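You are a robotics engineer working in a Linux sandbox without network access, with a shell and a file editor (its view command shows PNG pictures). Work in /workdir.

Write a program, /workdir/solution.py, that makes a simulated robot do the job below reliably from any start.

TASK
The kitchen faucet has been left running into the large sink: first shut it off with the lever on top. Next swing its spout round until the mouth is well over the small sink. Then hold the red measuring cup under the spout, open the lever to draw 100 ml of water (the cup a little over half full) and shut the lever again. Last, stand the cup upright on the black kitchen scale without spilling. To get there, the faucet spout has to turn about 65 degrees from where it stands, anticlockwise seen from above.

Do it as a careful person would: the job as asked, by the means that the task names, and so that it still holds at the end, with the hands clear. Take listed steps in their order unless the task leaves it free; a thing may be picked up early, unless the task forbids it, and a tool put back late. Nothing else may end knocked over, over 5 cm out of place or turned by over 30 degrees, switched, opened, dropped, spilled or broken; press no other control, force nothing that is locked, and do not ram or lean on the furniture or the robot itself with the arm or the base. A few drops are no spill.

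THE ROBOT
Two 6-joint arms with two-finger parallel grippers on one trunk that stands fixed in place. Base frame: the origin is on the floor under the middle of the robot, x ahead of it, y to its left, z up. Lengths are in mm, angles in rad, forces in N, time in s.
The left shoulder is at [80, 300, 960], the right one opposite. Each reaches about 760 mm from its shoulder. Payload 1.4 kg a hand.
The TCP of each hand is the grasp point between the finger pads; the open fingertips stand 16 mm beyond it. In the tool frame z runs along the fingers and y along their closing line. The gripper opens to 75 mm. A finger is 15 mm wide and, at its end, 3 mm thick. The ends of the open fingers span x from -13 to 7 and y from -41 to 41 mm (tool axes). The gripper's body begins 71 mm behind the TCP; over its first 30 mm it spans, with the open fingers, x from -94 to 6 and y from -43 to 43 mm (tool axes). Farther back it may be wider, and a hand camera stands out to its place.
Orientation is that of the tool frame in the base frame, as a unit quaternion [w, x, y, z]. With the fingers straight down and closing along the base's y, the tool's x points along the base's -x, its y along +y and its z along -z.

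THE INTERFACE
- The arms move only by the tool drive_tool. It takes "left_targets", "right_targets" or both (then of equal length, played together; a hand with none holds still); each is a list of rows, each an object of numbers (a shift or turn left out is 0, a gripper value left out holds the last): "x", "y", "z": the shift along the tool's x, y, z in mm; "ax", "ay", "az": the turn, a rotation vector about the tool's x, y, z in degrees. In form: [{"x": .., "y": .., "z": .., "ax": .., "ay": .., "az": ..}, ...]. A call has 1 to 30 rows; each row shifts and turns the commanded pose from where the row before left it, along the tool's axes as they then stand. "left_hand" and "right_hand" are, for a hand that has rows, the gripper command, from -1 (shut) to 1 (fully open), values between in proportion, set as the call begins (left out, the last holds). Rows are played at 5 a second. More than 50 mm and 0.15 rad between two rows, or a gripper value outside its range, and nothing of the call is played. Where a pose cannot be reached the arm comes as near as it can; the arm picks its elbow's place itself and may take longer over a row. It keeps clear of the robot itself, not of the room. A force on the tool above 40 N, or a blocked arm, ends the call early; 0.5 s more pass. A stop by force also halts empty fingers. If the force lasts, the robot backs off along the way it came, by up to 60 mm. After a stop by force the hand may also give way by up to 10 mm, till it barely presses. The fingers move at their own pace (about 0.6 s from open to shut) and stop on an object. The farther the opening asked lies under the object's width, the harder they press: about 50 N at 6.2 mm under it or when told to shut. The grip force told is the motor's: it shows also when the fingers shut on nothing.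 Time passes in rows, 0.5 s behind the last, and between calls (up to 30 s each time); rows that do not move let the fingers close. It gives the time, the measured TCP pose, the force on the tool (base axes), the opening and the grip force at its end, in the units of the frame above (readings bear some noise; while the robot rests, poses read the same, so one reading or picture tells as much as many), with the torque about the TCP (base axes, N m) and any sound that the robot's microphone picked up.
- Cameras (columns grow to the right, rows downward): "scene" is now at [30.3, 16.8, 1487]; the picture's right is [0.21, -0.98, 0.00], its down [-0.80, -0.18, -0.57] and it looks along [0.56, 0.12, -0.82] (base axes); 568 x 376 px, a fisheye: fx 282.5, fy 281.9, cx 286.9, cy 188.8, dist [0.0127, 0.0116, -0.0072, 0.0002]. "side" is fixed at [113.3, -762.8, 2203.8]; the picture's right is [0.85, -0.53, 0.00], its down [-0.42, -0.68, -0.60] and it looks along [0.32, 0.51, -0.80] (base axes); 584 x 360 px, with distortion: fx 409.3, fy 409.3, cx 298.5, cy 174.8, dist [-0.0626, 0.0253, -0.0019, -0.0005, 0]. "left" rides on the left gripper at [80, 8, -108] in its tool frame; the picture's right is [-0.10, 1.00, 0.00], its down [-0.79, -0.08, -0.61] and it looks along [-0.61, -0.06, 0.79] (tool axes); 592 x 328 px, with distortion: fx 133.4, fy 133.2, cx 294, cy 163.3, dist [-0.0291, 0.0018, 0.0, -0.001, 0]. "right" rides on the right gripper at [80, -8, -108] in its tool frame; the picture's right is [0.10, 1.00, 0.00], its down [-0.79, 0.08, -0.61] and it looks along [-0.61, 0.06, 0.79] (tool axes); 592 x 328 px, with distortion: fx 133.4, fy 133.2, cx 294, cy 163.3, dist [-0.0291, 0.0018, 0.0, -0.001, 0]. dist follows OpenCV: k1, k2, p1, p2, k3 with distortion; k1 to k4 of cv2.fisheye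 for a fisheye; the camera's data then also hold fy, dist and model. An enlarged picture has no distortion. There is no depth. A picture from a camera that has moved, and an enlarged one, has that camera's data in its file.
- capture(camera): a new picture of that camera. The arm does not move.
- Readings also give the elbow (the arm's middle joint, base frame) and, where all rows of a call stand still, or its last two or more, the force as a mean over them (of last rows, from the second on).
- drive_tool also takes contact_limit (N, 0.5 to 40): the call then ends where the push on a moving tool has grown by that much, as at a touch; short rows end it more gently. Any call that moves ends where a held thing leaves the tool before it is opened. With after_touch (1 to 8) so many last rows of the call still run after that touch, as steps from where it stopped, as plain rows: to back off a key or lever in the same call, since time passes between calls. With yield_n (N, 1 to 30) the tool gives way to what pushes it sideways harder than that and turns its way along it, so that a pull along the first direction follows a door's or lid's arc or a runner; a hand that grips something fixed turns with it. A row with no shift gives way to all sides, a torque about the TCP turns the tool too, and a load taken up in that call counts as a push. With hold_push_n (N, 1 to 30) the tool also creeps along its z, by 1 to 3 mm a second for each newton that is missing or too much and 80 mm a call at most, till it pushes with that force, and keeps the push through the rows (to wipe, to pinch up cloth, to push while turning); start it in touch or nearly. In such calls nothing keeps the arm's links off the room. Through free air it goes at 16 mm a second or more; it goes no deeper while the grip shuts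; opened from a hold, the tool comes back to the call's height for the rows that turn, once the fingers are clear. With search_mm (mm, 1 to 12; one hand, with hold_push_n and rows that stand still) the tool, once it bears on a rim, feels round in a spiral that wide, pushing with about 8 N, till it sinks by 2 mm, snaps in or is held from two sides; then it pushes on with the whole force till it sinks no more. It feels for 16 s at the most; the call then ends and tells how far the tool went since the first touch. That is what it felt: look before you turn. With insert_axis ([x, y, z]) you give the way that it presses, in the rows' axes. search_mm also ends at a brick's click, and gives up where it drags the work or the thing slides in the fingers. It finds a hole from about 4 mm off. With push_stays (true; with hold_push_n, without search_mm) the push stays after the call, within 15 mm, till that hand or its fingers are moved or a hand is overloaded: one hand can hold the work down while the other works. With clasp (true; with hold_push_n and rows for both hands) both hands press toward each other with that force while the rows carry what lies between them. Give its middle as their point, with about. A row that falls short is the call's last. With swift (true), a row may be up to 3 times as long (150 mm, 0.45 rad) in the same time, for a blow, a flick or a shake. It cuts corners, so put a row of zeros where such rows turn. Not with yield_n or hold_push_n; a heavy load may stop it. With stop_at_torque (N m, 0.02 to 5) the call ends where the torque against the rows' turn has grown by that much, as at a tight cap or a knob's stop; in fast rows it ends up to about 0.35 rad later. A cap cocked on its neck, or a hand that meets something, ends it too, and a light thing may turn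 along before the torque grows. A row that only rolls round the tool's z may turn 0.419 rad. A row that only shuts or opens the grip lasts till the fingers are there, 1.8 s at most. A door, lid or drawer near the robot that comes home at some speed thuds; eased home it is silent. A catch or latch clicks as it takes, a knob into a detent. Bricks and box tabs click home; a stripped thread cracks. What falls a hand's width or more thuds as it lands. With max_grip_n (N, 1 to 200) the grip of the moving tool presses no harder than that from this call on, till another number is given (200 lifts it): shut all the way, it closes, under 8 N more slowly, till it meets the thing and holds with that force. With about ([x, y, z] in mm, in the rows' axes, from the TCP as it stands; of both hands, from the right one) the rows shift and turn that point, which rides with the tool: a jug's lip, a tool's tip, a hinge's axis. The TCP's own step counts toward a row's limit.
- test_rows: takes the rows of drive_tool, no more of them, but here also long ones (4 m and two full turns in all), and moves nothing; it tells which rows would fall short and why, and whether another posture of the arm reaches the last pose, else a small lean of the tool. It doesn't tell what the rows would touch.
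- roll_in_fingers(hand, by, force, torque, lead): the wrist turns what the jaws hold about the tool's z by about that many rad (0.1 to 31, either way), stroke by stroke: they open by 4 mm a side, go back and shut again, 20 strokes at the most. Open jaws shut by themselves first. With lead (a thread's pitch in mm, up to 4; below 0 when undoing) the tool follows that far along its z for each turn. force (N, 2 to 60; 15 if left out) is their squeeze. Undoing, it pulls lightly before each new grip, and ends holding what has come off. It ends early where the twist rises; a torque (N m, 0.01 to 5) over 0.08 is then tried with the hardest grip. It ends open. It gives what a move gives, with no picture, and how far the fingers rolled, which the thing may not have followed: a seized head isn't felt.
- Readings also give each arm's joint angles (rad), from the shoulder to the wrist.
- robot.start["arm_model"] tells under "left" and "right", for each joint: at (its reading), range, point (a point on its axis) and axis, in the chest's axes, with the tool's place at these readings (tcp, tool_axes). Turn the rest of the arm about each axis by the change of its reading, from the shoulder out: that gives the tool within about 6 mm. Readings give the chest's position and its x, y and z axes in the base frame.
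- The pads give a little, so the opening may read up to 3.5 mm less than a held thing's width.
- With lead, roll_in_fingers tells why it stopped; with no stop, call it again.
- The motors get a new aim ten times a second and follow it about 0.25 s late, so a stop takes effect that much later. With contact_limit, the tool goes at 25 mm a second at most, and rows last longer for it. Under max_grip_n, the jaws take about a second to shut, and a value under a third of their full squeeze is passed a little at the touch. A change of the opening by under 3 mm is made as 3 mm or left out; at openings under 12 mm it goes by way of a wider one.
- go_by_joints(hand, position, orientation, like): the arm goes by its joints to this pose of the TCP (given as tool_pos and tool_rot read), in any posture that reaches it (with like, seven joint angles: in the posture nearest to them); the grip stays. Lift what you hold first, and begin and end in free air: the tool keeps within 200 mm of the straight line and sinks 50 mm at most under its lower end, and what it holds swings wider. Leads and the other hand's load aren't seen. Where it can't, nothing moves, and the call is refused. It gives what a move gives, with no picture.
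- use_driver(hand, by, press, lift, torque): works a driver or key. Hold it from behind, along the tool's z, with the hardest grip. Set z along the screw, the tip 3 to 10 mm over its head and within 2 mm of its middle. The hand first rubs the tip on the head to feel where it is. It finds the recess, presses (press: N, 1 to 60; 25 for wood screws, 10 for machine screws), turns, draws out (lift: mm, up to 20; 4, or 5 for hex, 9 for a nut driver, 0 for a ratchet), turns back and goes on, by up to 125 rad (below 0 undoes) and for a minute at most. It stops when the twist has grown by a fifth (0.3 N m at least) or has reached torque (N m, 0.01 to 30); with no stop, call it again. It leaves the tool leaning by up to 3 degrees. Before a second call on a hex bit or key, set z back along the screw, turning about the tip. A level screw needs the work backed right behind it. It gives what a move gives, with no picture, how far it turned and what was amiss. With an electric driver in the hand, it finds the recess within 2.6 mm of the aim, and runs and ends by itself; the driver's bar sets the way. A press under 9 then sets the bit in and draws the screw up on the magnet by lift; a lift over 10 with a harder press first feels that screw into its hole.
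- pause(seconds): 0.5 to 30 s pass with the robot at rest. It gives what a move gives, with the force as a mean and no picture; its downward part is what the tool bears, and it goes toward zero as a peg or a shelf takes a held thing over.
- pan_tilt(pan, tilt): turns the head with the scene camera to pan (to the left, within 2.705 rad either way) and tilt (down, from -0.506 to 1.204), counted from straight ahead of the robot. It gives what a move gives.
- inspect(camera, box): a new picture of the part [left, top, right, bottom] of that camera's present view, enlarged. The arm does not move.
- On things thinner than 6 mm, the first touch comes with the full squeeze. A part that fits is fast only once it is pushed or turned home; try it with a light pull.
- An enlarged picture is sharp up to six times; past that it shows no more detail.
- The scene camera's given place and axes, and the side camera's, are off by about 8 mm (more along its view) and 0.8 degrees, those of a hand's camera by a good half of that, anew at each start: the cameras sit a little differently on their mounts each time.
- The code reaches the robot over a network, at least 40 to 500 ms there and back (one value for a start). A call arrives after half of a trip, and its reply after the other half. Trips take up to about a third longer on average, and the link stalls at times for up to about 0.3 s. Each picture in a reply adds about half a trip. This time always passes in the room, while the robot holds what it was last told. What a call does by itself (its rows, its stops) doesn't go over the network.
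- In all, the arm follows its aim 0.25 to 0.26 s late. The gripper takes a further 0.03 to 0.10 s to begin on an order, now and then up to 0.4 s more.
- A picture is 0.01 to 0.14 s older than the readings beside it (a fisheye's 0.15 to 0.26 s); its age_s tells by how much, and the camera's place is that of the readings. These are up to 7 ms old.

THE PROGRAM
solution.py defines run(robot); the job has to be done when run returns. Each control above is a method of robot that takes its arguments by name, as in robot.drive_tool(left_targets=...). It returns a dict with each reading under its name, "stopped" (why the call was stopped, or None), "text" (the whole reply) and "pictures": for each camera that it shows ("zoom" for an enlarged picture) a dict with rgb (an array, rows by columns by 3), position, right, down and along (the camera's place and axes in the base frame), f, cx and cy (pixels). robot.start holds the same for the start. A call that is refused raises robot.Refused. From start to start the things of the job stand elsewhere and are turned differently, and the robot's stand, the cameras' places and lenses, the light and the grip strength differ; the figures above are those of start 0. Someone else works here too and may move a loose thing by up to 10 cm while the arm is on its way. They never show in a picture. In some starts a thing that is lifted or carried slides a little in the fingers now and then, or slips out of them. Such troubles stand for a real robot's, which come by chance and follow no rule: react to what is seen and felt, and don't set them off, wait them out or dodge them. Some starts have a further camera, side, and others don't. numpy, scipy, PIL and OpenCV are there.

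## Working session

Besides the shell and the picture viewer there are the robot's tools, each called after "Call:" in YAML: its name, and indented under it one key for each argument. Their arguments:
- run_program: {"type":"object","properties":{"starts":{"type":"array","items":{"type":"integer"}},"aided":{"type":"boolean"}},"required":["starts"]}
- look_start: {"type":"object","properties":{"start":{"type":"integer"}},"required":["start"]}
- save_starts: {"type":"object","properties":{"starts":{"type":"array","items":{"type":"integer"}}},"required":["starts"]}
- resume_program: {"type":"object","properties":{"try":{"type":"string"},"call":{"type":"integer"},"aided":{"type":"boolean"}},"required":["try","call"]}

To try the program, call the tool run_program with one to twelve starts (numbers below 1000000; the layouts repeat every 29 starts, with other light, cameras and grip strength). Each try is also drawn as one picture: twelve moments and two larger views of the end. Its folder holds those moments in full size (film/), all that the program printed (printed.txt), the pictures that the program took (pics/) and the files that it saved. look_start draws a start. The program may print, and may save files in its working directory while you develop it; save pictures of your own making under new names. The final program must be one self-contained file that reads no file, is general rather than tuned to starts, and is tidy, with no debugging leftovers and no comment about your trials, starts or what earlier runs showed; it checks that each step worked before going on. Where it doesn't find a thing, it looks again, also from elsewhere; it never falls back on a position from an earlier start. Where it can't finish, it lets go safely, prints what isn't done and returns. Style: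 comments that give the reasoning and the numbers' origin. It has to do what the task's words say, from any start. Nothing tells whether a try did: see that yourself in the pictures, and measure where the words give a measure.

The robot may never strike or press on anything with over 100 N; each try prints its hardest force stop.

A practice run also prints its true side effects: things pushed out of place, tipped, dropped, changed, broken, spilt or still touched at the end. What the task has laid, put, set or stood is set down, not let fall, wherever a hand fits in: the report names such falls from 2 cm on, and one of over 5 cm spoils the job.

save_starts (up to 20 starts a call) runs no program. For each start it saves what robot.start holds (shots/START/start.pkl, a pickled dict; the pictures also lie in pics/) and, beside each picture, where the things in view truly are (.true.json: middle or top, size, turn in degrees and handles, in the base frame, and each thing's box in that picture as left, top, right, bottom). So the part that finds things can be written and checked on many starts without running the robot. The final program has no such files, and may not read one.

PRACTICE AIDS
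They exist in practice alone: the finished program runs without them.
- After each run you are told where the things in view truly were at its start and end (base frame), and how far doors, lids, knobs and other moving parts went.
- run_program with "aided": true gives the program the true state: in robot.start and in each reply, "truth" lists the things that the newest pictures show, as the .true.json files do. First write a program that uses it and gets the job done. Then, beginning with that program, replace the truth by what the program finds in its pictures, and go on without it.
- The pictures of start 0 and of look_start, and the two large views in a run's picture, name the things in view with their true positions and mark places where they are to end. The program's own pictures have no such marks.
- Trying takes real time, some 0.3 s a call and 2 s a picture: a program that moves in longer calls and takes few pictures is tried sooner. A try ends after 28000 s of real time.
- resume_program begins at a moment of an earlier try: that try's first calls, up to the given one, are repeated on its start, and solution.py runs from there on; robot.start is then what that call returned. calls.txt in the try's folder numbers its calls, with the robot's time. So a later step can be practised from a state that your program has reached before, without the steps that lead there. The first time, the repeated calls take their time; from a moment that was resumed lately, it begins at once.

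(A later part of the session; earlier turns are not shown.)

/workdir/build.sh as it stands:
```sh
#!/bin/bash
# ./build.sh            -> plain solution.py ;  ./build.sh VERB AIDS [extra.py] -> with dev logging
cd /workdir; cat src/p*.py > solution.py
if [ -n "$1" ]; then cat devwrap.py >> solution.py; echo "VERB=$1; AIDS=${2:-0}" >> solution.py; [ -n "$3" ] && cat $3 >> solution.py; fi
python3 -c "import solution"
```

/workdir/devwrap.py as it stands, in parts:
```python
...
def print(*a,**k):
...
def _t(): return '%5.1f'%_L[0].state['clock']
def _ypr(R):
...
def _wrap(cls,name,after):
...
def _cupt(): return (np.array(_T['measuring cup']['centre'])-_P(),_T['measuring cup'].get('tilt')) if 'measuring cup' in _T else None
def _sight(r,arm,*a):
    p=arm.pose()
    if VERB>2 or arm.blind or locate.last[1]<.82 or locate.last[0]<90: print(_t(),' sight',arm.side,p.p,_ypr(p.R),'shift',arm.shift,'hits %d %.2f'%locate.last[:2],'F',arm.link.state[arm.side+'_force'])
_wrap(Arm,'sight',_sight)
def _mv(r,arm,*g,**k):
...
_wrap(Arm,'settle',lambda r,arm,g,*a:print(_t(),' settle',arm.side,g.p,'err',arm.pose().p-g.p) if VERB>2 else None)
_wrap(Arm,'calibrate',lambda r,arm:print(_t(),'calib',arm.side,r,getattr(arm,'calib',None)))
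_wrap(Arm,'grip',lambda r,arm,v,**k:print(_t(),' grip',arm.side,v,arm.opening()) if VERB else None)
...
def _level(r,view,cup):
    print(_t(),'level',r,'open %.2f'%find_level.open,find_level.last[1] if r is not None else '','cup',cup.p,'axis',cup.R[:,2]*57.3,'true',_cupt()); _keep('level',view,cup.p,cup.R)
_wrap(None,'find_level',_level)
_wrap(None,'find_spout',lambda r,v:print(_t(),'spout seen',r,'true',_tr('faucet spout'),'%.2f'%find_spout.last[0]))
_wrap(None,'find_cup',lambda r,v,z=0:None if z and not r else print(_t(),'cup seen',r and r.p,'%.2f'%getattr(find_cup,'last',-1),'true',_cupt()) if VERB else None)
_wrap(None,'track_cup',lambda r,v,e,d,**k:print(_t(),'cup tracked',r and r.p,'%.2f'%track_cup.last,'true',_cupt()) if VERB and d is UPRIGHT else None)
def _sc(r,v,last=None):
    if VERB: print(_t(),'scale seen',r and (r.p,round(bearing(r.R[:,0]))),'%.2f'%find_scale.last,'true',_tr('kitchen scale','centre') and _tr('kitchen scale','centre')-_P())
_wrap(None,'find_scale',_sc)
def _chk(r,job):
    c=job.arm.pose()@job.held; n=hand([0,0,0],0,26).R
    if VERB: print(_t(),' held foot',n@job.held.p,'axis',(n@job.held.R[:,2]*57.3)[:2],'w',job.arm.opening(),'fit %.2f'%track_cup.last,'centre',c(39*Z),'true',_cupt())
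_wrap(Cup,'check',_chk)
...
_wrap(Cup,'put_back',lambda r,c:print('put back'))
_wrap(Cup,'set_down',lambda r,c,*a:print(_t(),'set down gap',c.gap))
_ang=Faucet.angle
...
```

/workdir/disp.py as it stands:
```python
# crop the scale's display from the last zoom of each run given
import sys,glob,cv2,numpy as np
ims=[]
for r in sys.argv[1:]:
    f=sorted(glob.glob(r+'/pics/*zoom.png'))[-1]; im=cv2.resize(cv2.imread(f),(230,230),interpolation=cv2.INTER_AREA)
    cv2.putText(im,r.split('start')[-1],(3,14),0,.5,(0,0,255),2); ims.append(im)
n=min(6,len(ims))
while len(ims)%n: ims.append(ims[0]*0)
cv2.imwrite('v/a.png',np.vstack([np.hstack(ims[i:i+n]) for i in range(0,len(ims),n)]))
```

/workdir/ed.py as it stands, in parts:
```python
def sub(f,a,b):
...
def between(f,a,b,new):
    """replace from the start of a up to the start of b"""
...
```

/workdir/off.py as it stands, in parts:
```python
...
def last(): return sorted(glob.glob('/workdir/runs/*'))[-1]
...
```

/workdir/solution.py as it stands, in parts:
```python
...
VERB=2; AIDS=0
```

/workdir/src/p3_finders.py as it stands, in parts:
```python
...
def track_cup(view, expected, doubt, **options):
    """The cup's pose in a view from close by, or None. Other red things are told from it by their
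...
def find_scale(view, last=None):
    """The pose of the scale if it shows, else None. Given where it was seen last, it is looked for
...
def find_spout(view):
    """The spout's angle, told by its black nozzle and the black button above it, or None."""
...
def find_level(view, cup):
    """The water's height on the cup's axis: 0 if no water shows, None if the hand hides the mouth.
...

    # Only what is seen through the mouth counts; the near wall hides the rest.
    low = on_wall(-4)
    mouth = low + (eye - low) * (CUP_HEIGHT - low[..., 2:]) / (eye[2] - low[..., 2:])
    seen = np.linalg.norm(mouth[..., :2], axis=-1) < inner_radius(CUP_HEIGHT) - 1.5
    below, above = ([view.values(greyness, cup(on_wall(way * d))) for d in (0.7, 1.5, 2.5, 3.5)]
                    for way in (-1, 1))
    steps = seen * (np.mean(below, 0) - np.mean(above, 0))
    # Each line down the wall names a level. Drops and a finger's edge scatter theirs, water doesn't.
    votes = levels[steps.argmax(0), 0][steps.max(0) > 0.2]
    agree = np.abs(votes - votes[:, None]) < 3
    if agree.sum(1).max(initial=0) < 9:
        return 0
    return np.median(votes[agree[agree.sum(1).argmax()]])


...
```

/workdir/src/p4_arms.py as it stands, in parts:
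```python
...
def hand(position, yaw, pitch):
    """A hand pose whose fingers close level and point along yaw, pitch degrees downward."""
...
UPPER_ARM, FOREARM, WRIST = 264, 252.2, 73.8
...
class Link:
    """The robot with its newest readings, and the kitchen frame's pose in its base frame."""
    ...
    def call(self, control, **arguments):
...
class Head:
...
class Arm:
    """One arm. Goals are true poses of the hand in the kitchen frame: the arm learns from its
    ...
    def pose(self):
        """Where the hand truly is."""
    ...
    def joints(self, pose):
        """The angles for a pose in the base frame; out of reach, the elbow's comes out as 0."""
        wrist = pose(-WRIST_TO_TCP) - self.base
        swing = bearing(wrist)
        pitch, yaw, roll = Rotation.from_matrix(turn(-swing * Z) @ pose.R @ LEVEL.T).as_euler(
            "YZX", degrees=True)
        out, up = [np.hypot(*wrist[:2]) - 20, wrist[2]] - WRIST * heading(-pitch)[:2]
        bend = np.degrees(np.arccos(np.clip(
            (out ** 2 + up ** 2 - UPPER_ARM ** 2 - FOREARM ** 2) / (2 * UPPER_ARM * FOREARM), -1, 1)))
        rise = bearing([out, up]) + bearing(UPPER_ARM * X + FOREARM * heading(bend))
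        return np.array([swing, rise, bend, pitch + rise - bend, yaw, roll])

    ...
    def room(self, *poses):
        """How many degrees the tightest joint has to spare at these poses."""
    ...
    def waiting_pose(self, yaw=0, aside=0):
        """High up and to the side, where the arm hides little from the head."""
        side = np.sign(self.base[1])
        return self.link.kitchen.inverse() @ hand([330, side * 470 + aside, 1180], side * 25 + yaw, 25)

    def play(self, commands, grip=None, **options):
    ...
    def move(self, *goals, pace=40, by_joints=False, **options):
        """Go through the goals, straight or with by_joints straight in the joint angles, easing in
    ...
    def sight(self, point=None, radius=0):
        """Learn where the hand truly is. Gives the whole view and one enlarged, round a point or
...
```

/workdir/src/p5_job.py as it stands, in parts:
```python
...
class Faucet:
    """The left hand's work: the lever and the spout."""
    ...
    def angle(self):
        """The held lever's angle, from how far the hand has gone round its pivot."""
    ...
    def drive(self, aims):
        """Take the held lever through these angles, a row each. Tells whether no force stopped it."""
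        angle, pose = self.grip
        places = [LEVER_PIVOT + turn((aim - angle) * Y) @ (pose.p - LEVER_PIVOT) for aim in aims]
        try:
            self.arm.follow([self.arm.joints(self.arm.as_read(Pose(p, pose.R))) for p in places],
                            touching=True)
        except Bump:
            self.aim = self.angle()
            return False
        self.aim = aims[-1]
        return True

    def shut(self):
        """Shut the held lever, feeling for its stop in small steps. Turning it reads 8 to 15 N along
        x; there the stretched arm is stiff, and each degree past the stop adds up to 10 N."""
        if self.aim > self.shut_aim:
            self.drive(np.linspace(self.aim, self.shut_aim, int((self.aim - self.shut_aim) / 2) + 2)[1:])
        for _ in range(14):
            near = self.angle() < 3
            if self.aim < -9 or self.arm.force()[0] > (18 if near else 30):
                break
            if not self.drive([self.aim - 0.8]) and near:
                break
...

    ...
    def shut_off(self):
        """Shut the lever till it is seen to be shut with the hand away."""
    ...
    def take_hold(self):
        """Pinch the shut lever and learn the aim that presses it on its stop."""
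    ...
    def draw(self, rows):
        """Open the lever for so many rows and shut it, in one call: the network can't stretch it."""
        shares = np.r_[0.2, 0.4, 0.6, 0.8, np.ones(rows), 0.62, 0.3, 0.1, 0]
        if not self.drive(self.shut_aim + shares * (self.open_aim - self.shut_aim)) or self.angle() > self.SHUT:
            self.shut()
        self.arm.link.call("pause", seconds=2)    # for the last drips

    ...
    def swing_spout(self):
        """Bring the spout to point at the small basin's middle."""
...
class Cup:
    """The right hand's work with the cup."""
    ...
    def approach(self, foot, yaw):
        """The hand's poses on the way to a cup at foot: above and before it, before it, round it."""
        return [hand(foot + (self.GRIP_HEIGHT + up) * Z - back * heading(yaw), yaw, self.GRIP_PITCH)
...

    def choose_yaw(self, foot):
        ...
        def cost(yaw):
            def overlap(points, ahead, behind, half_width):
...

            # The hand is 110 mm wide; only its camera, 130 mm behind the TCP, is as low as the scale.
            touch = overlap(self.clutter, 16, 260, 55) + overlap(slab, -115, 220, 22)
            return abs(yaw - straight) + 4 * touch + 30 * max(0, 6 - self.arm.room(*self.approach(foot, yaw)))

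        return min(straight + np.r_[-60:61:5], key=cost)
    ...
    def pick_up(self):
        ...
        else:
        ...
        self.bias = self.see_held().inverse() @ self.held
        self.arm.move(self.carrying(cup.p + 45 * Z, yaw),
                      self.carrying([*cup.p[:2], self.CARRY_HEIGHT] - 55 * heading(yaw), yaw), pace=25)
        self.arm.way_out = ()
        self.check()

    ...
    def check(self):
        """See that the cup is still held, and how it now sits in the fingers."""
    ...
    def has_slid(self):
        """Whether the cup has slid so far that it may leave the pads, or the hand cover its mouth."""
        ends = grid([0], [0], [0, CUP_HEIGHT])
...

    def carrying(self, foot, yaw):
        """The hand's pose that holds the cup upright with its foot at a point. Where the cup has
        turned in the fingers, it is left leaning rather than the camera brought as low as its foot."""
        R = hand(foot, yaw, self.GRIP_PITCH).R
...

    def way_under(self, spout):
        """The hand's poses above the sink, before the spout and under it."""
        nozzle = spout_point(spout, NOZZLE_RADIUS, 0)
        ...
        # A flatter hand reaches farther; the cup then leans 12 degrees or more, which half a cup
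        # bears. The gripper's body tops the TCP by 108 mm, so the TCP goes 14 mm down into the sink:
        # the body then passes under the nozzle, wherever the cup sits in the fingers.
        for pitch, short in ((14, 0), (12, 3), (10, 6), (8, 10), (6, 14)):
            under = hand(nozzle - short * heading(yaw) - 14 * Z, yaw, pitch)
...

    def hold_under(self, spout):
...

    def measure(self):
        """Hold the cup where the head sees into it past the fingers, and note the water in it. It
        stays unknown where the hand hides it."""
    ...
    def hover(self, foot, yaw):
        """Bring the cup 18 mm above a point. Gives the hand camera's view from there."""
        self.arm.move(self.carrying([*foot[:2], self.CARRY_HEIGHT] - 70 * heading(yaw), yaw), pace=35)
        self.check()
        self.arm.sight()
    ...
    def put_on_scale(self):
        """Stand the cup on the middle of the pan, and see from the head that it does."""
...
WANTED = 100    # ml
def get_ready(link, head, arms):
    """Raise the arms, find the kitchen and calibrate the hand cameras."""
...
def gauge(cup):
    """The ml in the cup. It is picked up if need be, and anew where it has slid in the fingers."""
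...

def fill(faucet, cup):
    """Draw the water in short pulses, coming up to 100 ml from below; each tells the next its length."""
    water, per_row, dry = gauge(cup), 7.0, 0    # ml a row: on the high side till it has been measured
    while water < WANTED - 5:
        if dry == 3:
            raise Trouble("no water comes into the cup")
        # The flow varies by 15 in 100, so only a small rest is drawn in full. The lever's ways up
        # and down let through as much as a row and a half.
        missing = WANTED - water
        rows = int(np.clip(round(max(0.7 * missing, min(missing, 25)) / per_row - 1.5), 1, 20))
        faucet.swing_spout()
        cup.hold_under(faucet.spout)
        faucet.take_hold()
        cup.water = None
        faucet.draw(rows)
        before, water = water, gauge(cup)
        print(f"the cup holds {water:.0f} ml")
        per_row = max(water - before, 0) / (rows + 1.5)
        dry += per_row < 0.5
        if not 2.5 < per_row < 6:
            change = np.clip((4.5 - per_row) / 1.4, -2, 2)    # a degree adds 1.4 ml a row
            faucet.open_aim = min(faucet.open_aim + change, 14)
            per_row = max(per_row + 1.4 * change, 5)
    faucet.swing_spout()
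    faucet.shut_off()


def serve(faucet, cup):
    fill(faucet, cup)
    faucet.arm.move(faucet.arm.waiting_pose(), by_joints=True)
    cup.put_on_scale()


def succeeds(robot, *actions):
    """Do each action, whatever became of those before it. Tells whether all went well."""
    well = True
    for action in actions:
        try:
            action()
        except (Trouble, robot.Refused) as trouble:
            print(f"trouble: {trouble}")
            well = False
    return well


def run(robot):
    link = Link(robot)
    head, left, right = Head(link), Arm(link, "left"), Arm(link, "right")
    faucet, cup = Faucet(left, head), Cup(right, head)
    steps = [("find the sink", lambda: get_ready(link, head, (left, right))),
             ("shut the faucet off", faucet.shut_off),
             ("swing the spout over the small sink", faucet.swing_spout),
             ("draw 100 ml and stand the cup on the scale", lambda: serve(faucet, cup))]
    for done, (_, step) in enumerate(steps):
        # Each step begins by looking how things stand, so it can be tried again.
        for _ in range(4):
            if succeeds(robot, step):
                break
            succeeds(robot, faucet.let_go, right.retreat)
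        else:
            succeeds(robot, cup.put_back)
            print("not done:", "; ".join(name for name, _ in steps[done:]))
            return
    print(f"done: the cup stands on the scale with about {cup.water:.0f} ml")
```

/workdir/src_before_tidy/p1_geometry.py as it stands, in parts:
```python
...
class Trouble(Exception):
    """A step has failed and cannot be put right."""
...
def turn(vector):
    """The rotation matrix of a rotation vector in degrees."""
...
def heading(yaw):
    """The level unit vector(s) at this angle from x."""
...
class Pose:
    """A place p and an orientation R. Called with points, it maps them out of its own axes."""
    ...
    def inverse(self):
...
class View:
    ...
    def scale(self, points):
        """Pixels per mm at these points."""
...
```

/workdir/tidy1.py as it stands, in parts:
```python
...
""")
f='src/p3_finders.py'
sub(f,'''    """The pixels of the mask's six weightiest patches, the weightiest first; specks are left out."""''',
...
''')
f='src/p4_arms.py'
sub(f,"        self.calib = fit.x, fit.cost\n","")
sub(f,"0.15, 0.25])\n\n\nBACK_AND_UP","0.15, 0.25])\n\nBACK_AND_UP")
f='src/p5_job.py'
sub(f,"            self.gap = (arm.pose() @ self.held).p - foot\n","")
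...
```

View /workdir/runs/023_start44/film/05_93s.png

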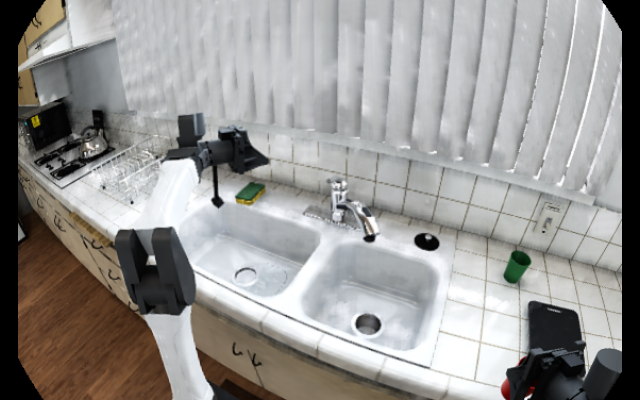

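```bash
cd /workdir && cat > tidy2.py <<'EOF'
from ed import sub, between
f='src/p3_finders.py'
sub(f,"# Each line down the wall names a level. Drops and a finger's edge scatter theirs, water doesn't.",
      "# Each line down the wall names a level. Drops or a finger's edge scatter them; water doesn't.")
f='src/p4_arms.py'
sub(f,"""        bend = np.degrees(np.arccos(np.clip(
            (out ** 2 + up ** 2 - UPPER_ARM ** 2 - FOREARM ** 2) / (2 * UPPER_ARM * FOREARM), -1, 1)))
""","""        cosine = (out ** 2 + up ** 2 - UPPER_ARM ** 2 - FOREARM ** 2) / (2 * UPPER_ARM * FOREARM)
        bend = np.degrees(np.arccos(np.clip(cosine, -1, 1)))
""")
sub(f,"""        return self.link.kitchen.inverse() @ hand([330, side * 470 + aside, 1180], side * 25 + yaw, 25)
""","""        pose = hand([330, side * 470 + aside, 1180], side * 25 + yaw, 25)
        return self.link.kitchen.inverse() @ pose
""")
f='src/p5_job.py'
sub(f,'"""Take the held lever through these angles, a row each. Tells whether no force stopped it."""',
      '"""Take the held lever through these angles, a row each. Tells whether it went through."""')
sub(f,'''        """Shut the held lever, feeling for its stop in small steps. Turning it reads 8 to 15 N along
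        x; there the stretched arm is stiff, and each degree past the stop adds up to 10 N."""
        if self.aim > self.shut_aim:
            self.drive(np.linspace(self.aim, self.shut_aim, int((self.aim - self.shut_aim) / 2) + 2)[1:])
''','''        """Shut the held lever, feeling for its stop in small steps. Turning it reads 8 to 15 N
        along x; there the stretched arm is stiff, and each degree past the stop adds up to 10 N."""
        if self.aim > self.shut_aim:
            rows = int((self.aim - self.shut_aim) / 2) + 1
            self.drive(np.linspace(self.aim, self.shut_aim, rows + 1)[1:])
''')
sub(f,'''"""Open the lever for so many rows and shut it, in one call: the network can't stretch it."""''',
      '''"""Open the lever for so many rows and shut it, in one call, which no network stretches."""''')
sub(f,'''        if not self.drive(self.shut_aim + shares * (self.open_aim - self.shut_aim)) or self.angle() > self.SHUT:
''','''        aims = self.shut_aim + shares * (self.open_aim - self.shut_aim)
        if not self.drive(aims) or self.angle() > self.SHUT:
''')
sub(f,'''"""The hand's poses on the way to a cup at foot: above and before it, before it, round it."""''',
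      '''"""The hand's poses on the way to a cup at foot: high before it, before it, round it."""''')
sub(f,'''            # The hand is 110 mm wide; only its camera, 130 mm behind the TCP, is as low as the scale.
            touch = overlap(self.clutter, 16, 260, 55) + overlap(slab, -115, 220, 22)
            return abs(yaw - straight) + 4 * touch + 30 * max(0, 6 - self.arm.room(*self.approach(foot, yaw)))
''','''            # The hand is 110 mm wide; only its camera, 130 mm behind the TCP, hangs as low as the
            # scale. Touching weighs more than turning, and a joint near its limit most.
            touch = overlap(self.clutter, 16, 260, 55) + overlap(slab, -115, 220, 22)
            strain = max(0, 6 - self.arm.room(*self.approach(foot, yaw)))
            return abs(yaw - straight) + 4 * touch + 30 * strain
''')
sub(f,'''        self.arm.move(self.carrying(cup.p + 45 * Z, yaw),
                      self.carrying([*cup.p[:2], self.CARRY_HEIGHT] - 55 * heading(yaw), yaw), pace=25)
''','''        self.arm.move(self.carrying(cup.p + 45 * Z, yaw), self.short_of(cup.p, yaw, 55), pace=25)
''')
sub(f,'''"""Whether the cup has slid so far that it may leave the pads, or the hand cover its mouth."""''',
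      '''"""Whether the cup has slid so far that it may leave the pads or the hand hide its mouth."""''')
sub(f,'''        turned in the fingers, it is left leaning rather than the camera brought as low as its foot."""''',
      '''        turned in the fingers, it is left leaning rather than the camera brought down to its foot."""''')
sub(f,'''        """The hand's pose that holds the cup upright with its foot at a point. Where the cup has
        turned in the fingers, it is left leaning rather than the camera brought down to its foot."""''',
      '''        """The hand's pose that holds the cup upright with its foot at a point. A cup that has
        turned in the fingers is left leaning, if the camera would else sink as low as its foot."""''')
sub(f,'''    def way_under(self, spout):
''','''    def short_of(self, foot, yaw, back):
        """The hand's pose that has the cup at carrying height, so far back from a point."""
        return self.carrying([*foot[:2], self.CARRY_HEIGHT] - back * heading(yaw), yaw)

    def way_under(self, spout):
''')
sub(f,'''        # bears. The gripper's body tops the TCP by 108 mm, so the TCP goes 14 mm down into the sink:
        # the body then passes under the nozzle, wherever the cup sits in the fingers.
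''','''        # bears. The gripper's body tops the TCP by 108 mm, so the TCP goes 14 mm down into the
        # sink: the body then passes under the nozzle, wherever the cup sits in the fingers.
''')
sub(f,'''        self.arm.move(self.carrying([*foot[:2], self.CARRY_HEIGHT] - 70 * heading(yaw), yaw), pace=35)
''','''        self.arm.move(self.short_of(foot, yaw, 70), pace=35)
''')
sub(f,'''    def measure(self):
''','''    def pour_off(self, spout):
        """Tip the cup slowly over the small sink till it keeps about half of what is wanted."""
        upright = self.way_under(spout)[0]
        self.arm.move(upright, pace=35)
        self.check()
        self.arm.sight()
        self.water = None
        self.arm.move(upright @ Pose(R=turn(-75 * Z)), pace=12)
        self.arm.link.call("pause", seconds=3)
        self.arm.move(upright, pace=25)

    def measure(self):
''')
between(f,"def fill(faucet, cup):","def serve(faucet, cup):",'''def fill(faucet, cup):
    """Draw the water in short pulses and come up to 100 ml from below. What a pulse brings tells
    how long the next is to be."""
    per_row, dry = 7.0, 0    # ml a row, taken on the high side till it has been measured
    for _ in range(12):
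        water = gauge(cup)
        if WANTED - 5 <= water <= WANTED + 10:
            return
        faucet.swing_spout()
        if water > WANTED:
            cup.pour_off(faucet.spout)
            continue
        # The flow varies by 15 in 100, so only a small rest is drawn in full. The lever's ways up
        # and down let through as much as a row and a half.
        missing = WANTED - water
        rows = int(np.clip(round(max(0.7 * missing, min(missing, 25)) / per_row - 1.5), 1, 20))
        cup.hold_under(faucet.spout)
        faucet.take_hold()
        cup.water = None
        faucet.draw(rows)
        per_row = max(gauge(cup) - water, 0) / (rows + 1.5)
        print(f"the cup holds {cup.water:.0f} ml")
        dry += per_row < 0.5
        if dry == 3:
            raise Trouble("no water comes into the cup")
        if not 2.5 < per_row < 6:
            change = np.clip((4.5 - per_row) / 1.4, -2, 2)    # a degree adds 1.4 ml a row
            faucet.open_aim = min(faucet.open_aim + change, 14)
            per_row = max(per_row + 1.4 * change, 5)
    raise Trouble("the water doesn't come to 100 ml")


''')
between(f,"def serve(faucet, cup):",None,'''def serve(faucet, cup):
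    """Fill the cup, leave the faucet as it is to stay and stand the cup on the scale."""
    fill(faucet, cup)
    faucet.swing_spout()
    faucet.shut_off()
    faucet.arm.move(faucet.arm.waiting_pose(), by_joints=True)
    cup.put_on_scale()


def succeeds(*actions):
    """Do each action, whatever became of those before it. Tells whether all went well."""
    well = True
    for action in actions:
        try:
            action()
        except Exception as trouble:    # of whatever kind: the hands must still get to let go
            print(f"trouble: {trouble!r}")
            well = False
    return well


def run(robot):
    link = Link(robot)
    head, left, right = Head(link), Arm(link, "left"), Arm(link, "right")
    faucet, cup = Faucet(left, head), Cup(right, head)
    steps = [("find the sink", lambda: get_ready(link, head, (left, right))),
             ("shut the faucet off", faucet.shut_off),
             ("swing the spout over the small sink", faucet.swing_spout),
             ("draw 100 ml and stand the cup on the scale", lambda: serve(faucet, cup))]
    for done, (_, step) in enumerate(steps):
        # Each step begins by looking how things stand, so it can be tried again.
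        for _ in range(4):
            if succeeds(step):
                break
            succeeds(faucet.let_go, right.retreat)
        else:
            succeeds(cup.put_back)
            print("not done:", "; ".join(name for name, _ in steps[done:]))
            return
    print(f"done: the cup stands on the scale with about {cup.water:.0f} ml")
''')
# dev wrapper without the debug attributes
f='devwrap.py'
between(f,"def _sight(r,arm,*a):","_wrap(Arm,'sight'",'''def _sight(r,arm,*a):
    p=arm.pose()
    if VERB>2 or arm.blind: print(_t(),' sight',arm.side,p.p,_ypr(p.R),'shift',arm.shift,'blind',arm.blind,'F',arm.link.state[arm.side+'_force'])
''')
sub(f,"'calib',arm.side,r,getattr(arm,'calib',None))","'calib',arm.side,r,arm.mount.p)")
sub(f,"""'open %.2f'%find_level.open,find_level.last[1] if r is not None else '',""","")
sub(f,""",'%.2f'%find_spout.last[0]))""","))")
sub(f,"""'%.2f'%getattr(find_cup,'last',-1),""","")
sub(f,"""'%.2f'%track_cup.last,'true'""","'true'")
sub(f,"""'%.2f'%find_scale.last,""","")
sub(f,"""'fit %.2f'%track_cup.last,""","")
sub(f,"""_wrap(Cup,'set_down',lambda r,c,*a:print(_t(),'set down gap',c.gap))""","""_wrap(Cup,'set_down',lambda r,c,*a:print(_t(),'set down'))
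_wrap(Cup,'pour_off',lambda r,c,*a:print('poured off'))
_wrap(Faucet,'draw',lambda r,t,n:print(_t(),'drew',n,'rows at',t.open_aim))""")
EOF
python3 tidy2.py; cat src/p*.py | awk 'length>100 {print NR": "length": "$0}'
cat > x2.py <<'EOF'

_draw=Faucet.draw; _D=[0]
def _over(self,rows):
    _D[0]+=1
    return _draw(self,rows+8 if _D[0]==3 else rows)
Faucet.draw=_over
EOF
./build.sh 2 0 x2.py && echo ok
```

```text
ok
```

Call:
run_program:
  starts: [61]
  aided: true

```text
start 61: the program ran to its end; ended at 398 s after 346 calls; force stops 0; side effects: none; picture: runs/024_start61/film.png
truly, at the start (base frame, mm): faucet lever middle [789.0, 250.0, 1071.0], turned to 20.0 degrees (shut 0.0, open 32.0); faucet spout middle [693.0, 291.0, 1029.0], turned to -22.0 degrees (shut -22.0, open 62.0); measuring cup middle [502.0, -221.0, 949.0], turned -180.0 degrees; kitchen scale pan top [645.0, -380.0, 928.0], turned -90.0 degrees; kitchen scale tare button middle [541.0, -435.0, 929.0], slid to -0.0 (shut 0.0, open 2.0); kitchen scale middle [627.0, -380.0, 919.0], turned -90.0 degrees; lime peel middle [435.0, -817.0, 923.0], turned 15.0 degrees
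truly, at the end (base frame, mm): faucet lever middle [782.0, 250.0, 1064.0], turned to -0.0 degrees (shut 0.0, open 32.0); faucet spout middle [714.0, 176.0, 1029.0], turned to 42.4 degrees (shut -22.0, open 62.0); measuring cup middle [643.0, -381.0, 967.0], turned 170.0 degrees; kitchen scale pan top [645.0, -380.0, 928.0], turned -90.0 degrees; kitchen scale tare button middle [541.0, -435.0, 929.0], slid to -0.0 (shut 0.0, open 2.0); kitchen scale middle [627.0, -380.0, 919.0], turned -90.0 degrees; lime peel middle [435.0, -817.0, 923.0], turned 15.0 degrees
truly, parts that move: faucet lever turns from 0 (shut) to 32 (open) degrees: 20 at the start, -0 to 20 on the way, -0 at the end; faucet spout turns from -22 (shut) to 62 (open) degrees: -22 at the start, -22 to 42.4 on the way, 42.4 at the end; kitchen scale tare button slides from 0 (shut) to 2 (open) mm: -0 at the start, -0 to -0 on the way, -0 at the end; blind vane seventeen turns from 0 (shut) to 70 (open) degrees: 0 at the start, 0 to 0 on the way, 0 at the end; blind vane eighteen turns from 0 (shut) to 70 (open) degrees: 0 at the start, 0 to 0 on the way, 0 at the end; blind vane sixteen turns from 0 (shut) to 70 (open) degrees: 0 at the start, 0 to 0 on the way, 0 at the end; sponge drawer slides from 0 (shut) to 390 (open) mm: 0 at the start, 0 to 0 on the way, 0 at the end; disposal switch turns from 0 (shut) to 36 (open) degrees: -0 at the start, -0 to -0 on the way, -0 at the end
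the cup holds 27 ml; the cup holds 80 ml; the cup holds 124 ml; poured off; put back; the cup holds 73 ml; the cup holds 91 ml; the cup holds 104 ml; done: the cup stands on the scale with about 104 ml; calls 344 397.0
```

```bash
cd /workdir && grep -n "level\|poured\|put back\|held foot\|drew\|set down" runs/024_start61/log.txt | cut -c1-210 | sed -n 12,50p; python3 disp.py runs/024*
```

```text
55:179.4  held foot [  0.5   1.5 -50.9] axis [-5.4 -0.1] w 60.5 centre [-251.3 -214.2  108.1] true (array([-254., -216.,  108.]), 2)
56:183.6  held foot [  1.3   1.5 -51.2] axis [-5.2 -0.1] w 60.5 centre [-158.1 -150.8  -26.8] true (array([-161., -151.,  -31.]), 16)
58:191.4 drew 13 rows at 8.3
59:198.4  held foot [ -3.8   1.5 -52.1] axis [-2.  -0.1] w 60.5 centre [-473.6 -350.6  108.6] true (array([-470., -352.,  108.]), 3)
60:201.4 level 60.75 cup [-473.3 -352.    68.3] axis [ 4.2  0.1 57.1] true (array([-470., -352.,  109.]), 3)
63:209.6  held foot [  3.1   1.8 -50. ] axis [-8.  -0.1] w 60.2 centre [-253.3 -212.   109.8] true (array([-256., -214.,  109.]), 6)
64:poured off
65:229.8  held foot [  3.5   2.  -49.2] axis [-9.5 -0.1] w 59.9 centre [-477.2 -347.9  110.3] true (array([-473., -350.,  111.]), 10)
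66:232.6 level 33.75 cup [-479.1 -345.2   71.7] axis [ 6.7 -7.5 56.4] true (array([-473., -350.,  111.]), 10)
68:240.8  held foot [  6.3   2.1 -48.3] axis [-11.   -0.1] w 59.9 centre [-252.7 -213.2  108.3] true (array([-256., -216.,  110.]), 4)
69:245.7  held foot [  6.1   1.5 -47.8] axis [-11.7  -0.1] w 59.9 centre [-154.3 -148.4  -24. ] true (array([-158., -146.,  -29.]), 24)
71:251.8 drew 4 rows at 6.748636958039228
72:259.2  held foot [  1.6   1.3 -45.4] axis [-11.6  -0.1] w 59.1 centre [-475.3 -351.2  113. ] true (array([-471., -353.,  112.]), 12)
73:262.1 level 40.5 cup [-472.5 -348.2   62.5] axis [ 9.1 -9.6 55.8] true (array([-471., -354.,  112.]), 12)
74:266.8  held foot [  3.8   1.3 -44.2] axis [-13.3  -0.1] w 59.1 centre [-359.6 -480.1  130.9] true (array([-362., -483.,  135.]), 4)
75:269.5  held foot [  3.6   1.4 -44.4] axis [-12.7  -0.1] w 59.1 centre [-289.3 -469.    90.8] true (array([-293., -470.,   91.]), 2)
76:271.3  held foot [  4.4   1.5 -44.1] axis [-13.5  -0.1] w 59.1 centre [-288.9 -466.8   60.6] true (array([-292., -469.,   61.]), 2)
78:279.1 set down
79:put back
89:299.6  held foot [ -6.9  -0.5 -57. ] axis [ 1.1 -0.1] w 61.0 centre [-346.7 -479.2  123.4] true (array([-350., -480.,  122.]), 2)
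92:306.4  held foot [ -5.8  -0.7 -56.8] axis [-0.3 -0.1] w 61.0 centre [-252.2 -212.3  110.1] true (array([-256., -213.,  104.]), 1)
93:310.5  held foot [ -4.9  -0.5 -56.9] axis [-0.4 -0.1] w 61.0 centre [-160.7 -150.6  -31.6] true (array([-164., -151.,  -35.]), 12)
95:317.1 drew 7 rows at 6.748636958039228
96:324.3  held foot [ -8.6  -0.5 -56.8] axis [-1.  -0.1] w 60.5 centre [-473.6 -354.5  102.2] true (array([-470., -357.,  103.]), 1)
97:327.1 level 48.25 cup [-473.3 -356.7   65. ] axis [ 1.2  0.8 57.3] true (array([-470., -357.,  103.]), 1)
100:335.4  held foot [ -4.4  -0.6 -55.8] axis [-6.  -0.1] w 60.1 centre [-252.2 -213.6  109.4] true (array([-255., -215.,  109.]), 5)
101:339.5  held foot [ -4.3  -0.4 -55.3] axis [-9.7 -0.1] w 59.4 centre [-162.6 -151.6  -32.9] true (array([-165., -152.,  -36.]), 21)
103:345.9 drew 1 rows at 8.388460091288422
104:353.3  held foot [ -7.9  -0.6 -56.2] axis [-7.3 -0.1] w 59.4 centre [-469.7 -357.   104.3] true (array([-466., -359.,  105.]), 6)
105:356.2 level 53.25 cup [-465.6 -356.2   58.9] axis [ 2.6 -4.9 57. ] true (array([-466., -360.,  105.]), 6)
111:377.3  held foot [ -5.4  -0.4 -55.4] axis [-10.5  -0.1] w 59.4 centre [-223.4 -617.5  135.8] true (array([-224., -612.,  142.]), 3)
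112:380.3  held foot [ -6.7  -0.3 -55.8] axis [-9.  -0.1] w 59.4 centre [-155.2 -629.2  108. ] true (array([-156., -628.,  109.]), 1)
113:384.3  held foot [ -6.6  -0.3 -55.7] axis [-9.5 -0.1] w 59.4 centre [-152.  -628.4   73.6] true (array([-153., -630.,   74.]), 1)
116:391.9 set down
```

View /workdir/v/a.png

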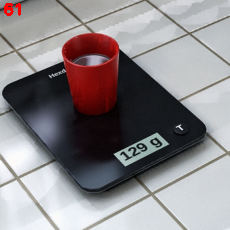

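```bash
cd /workdir && ./build.sh 2 0
```

```text
(no output)
```

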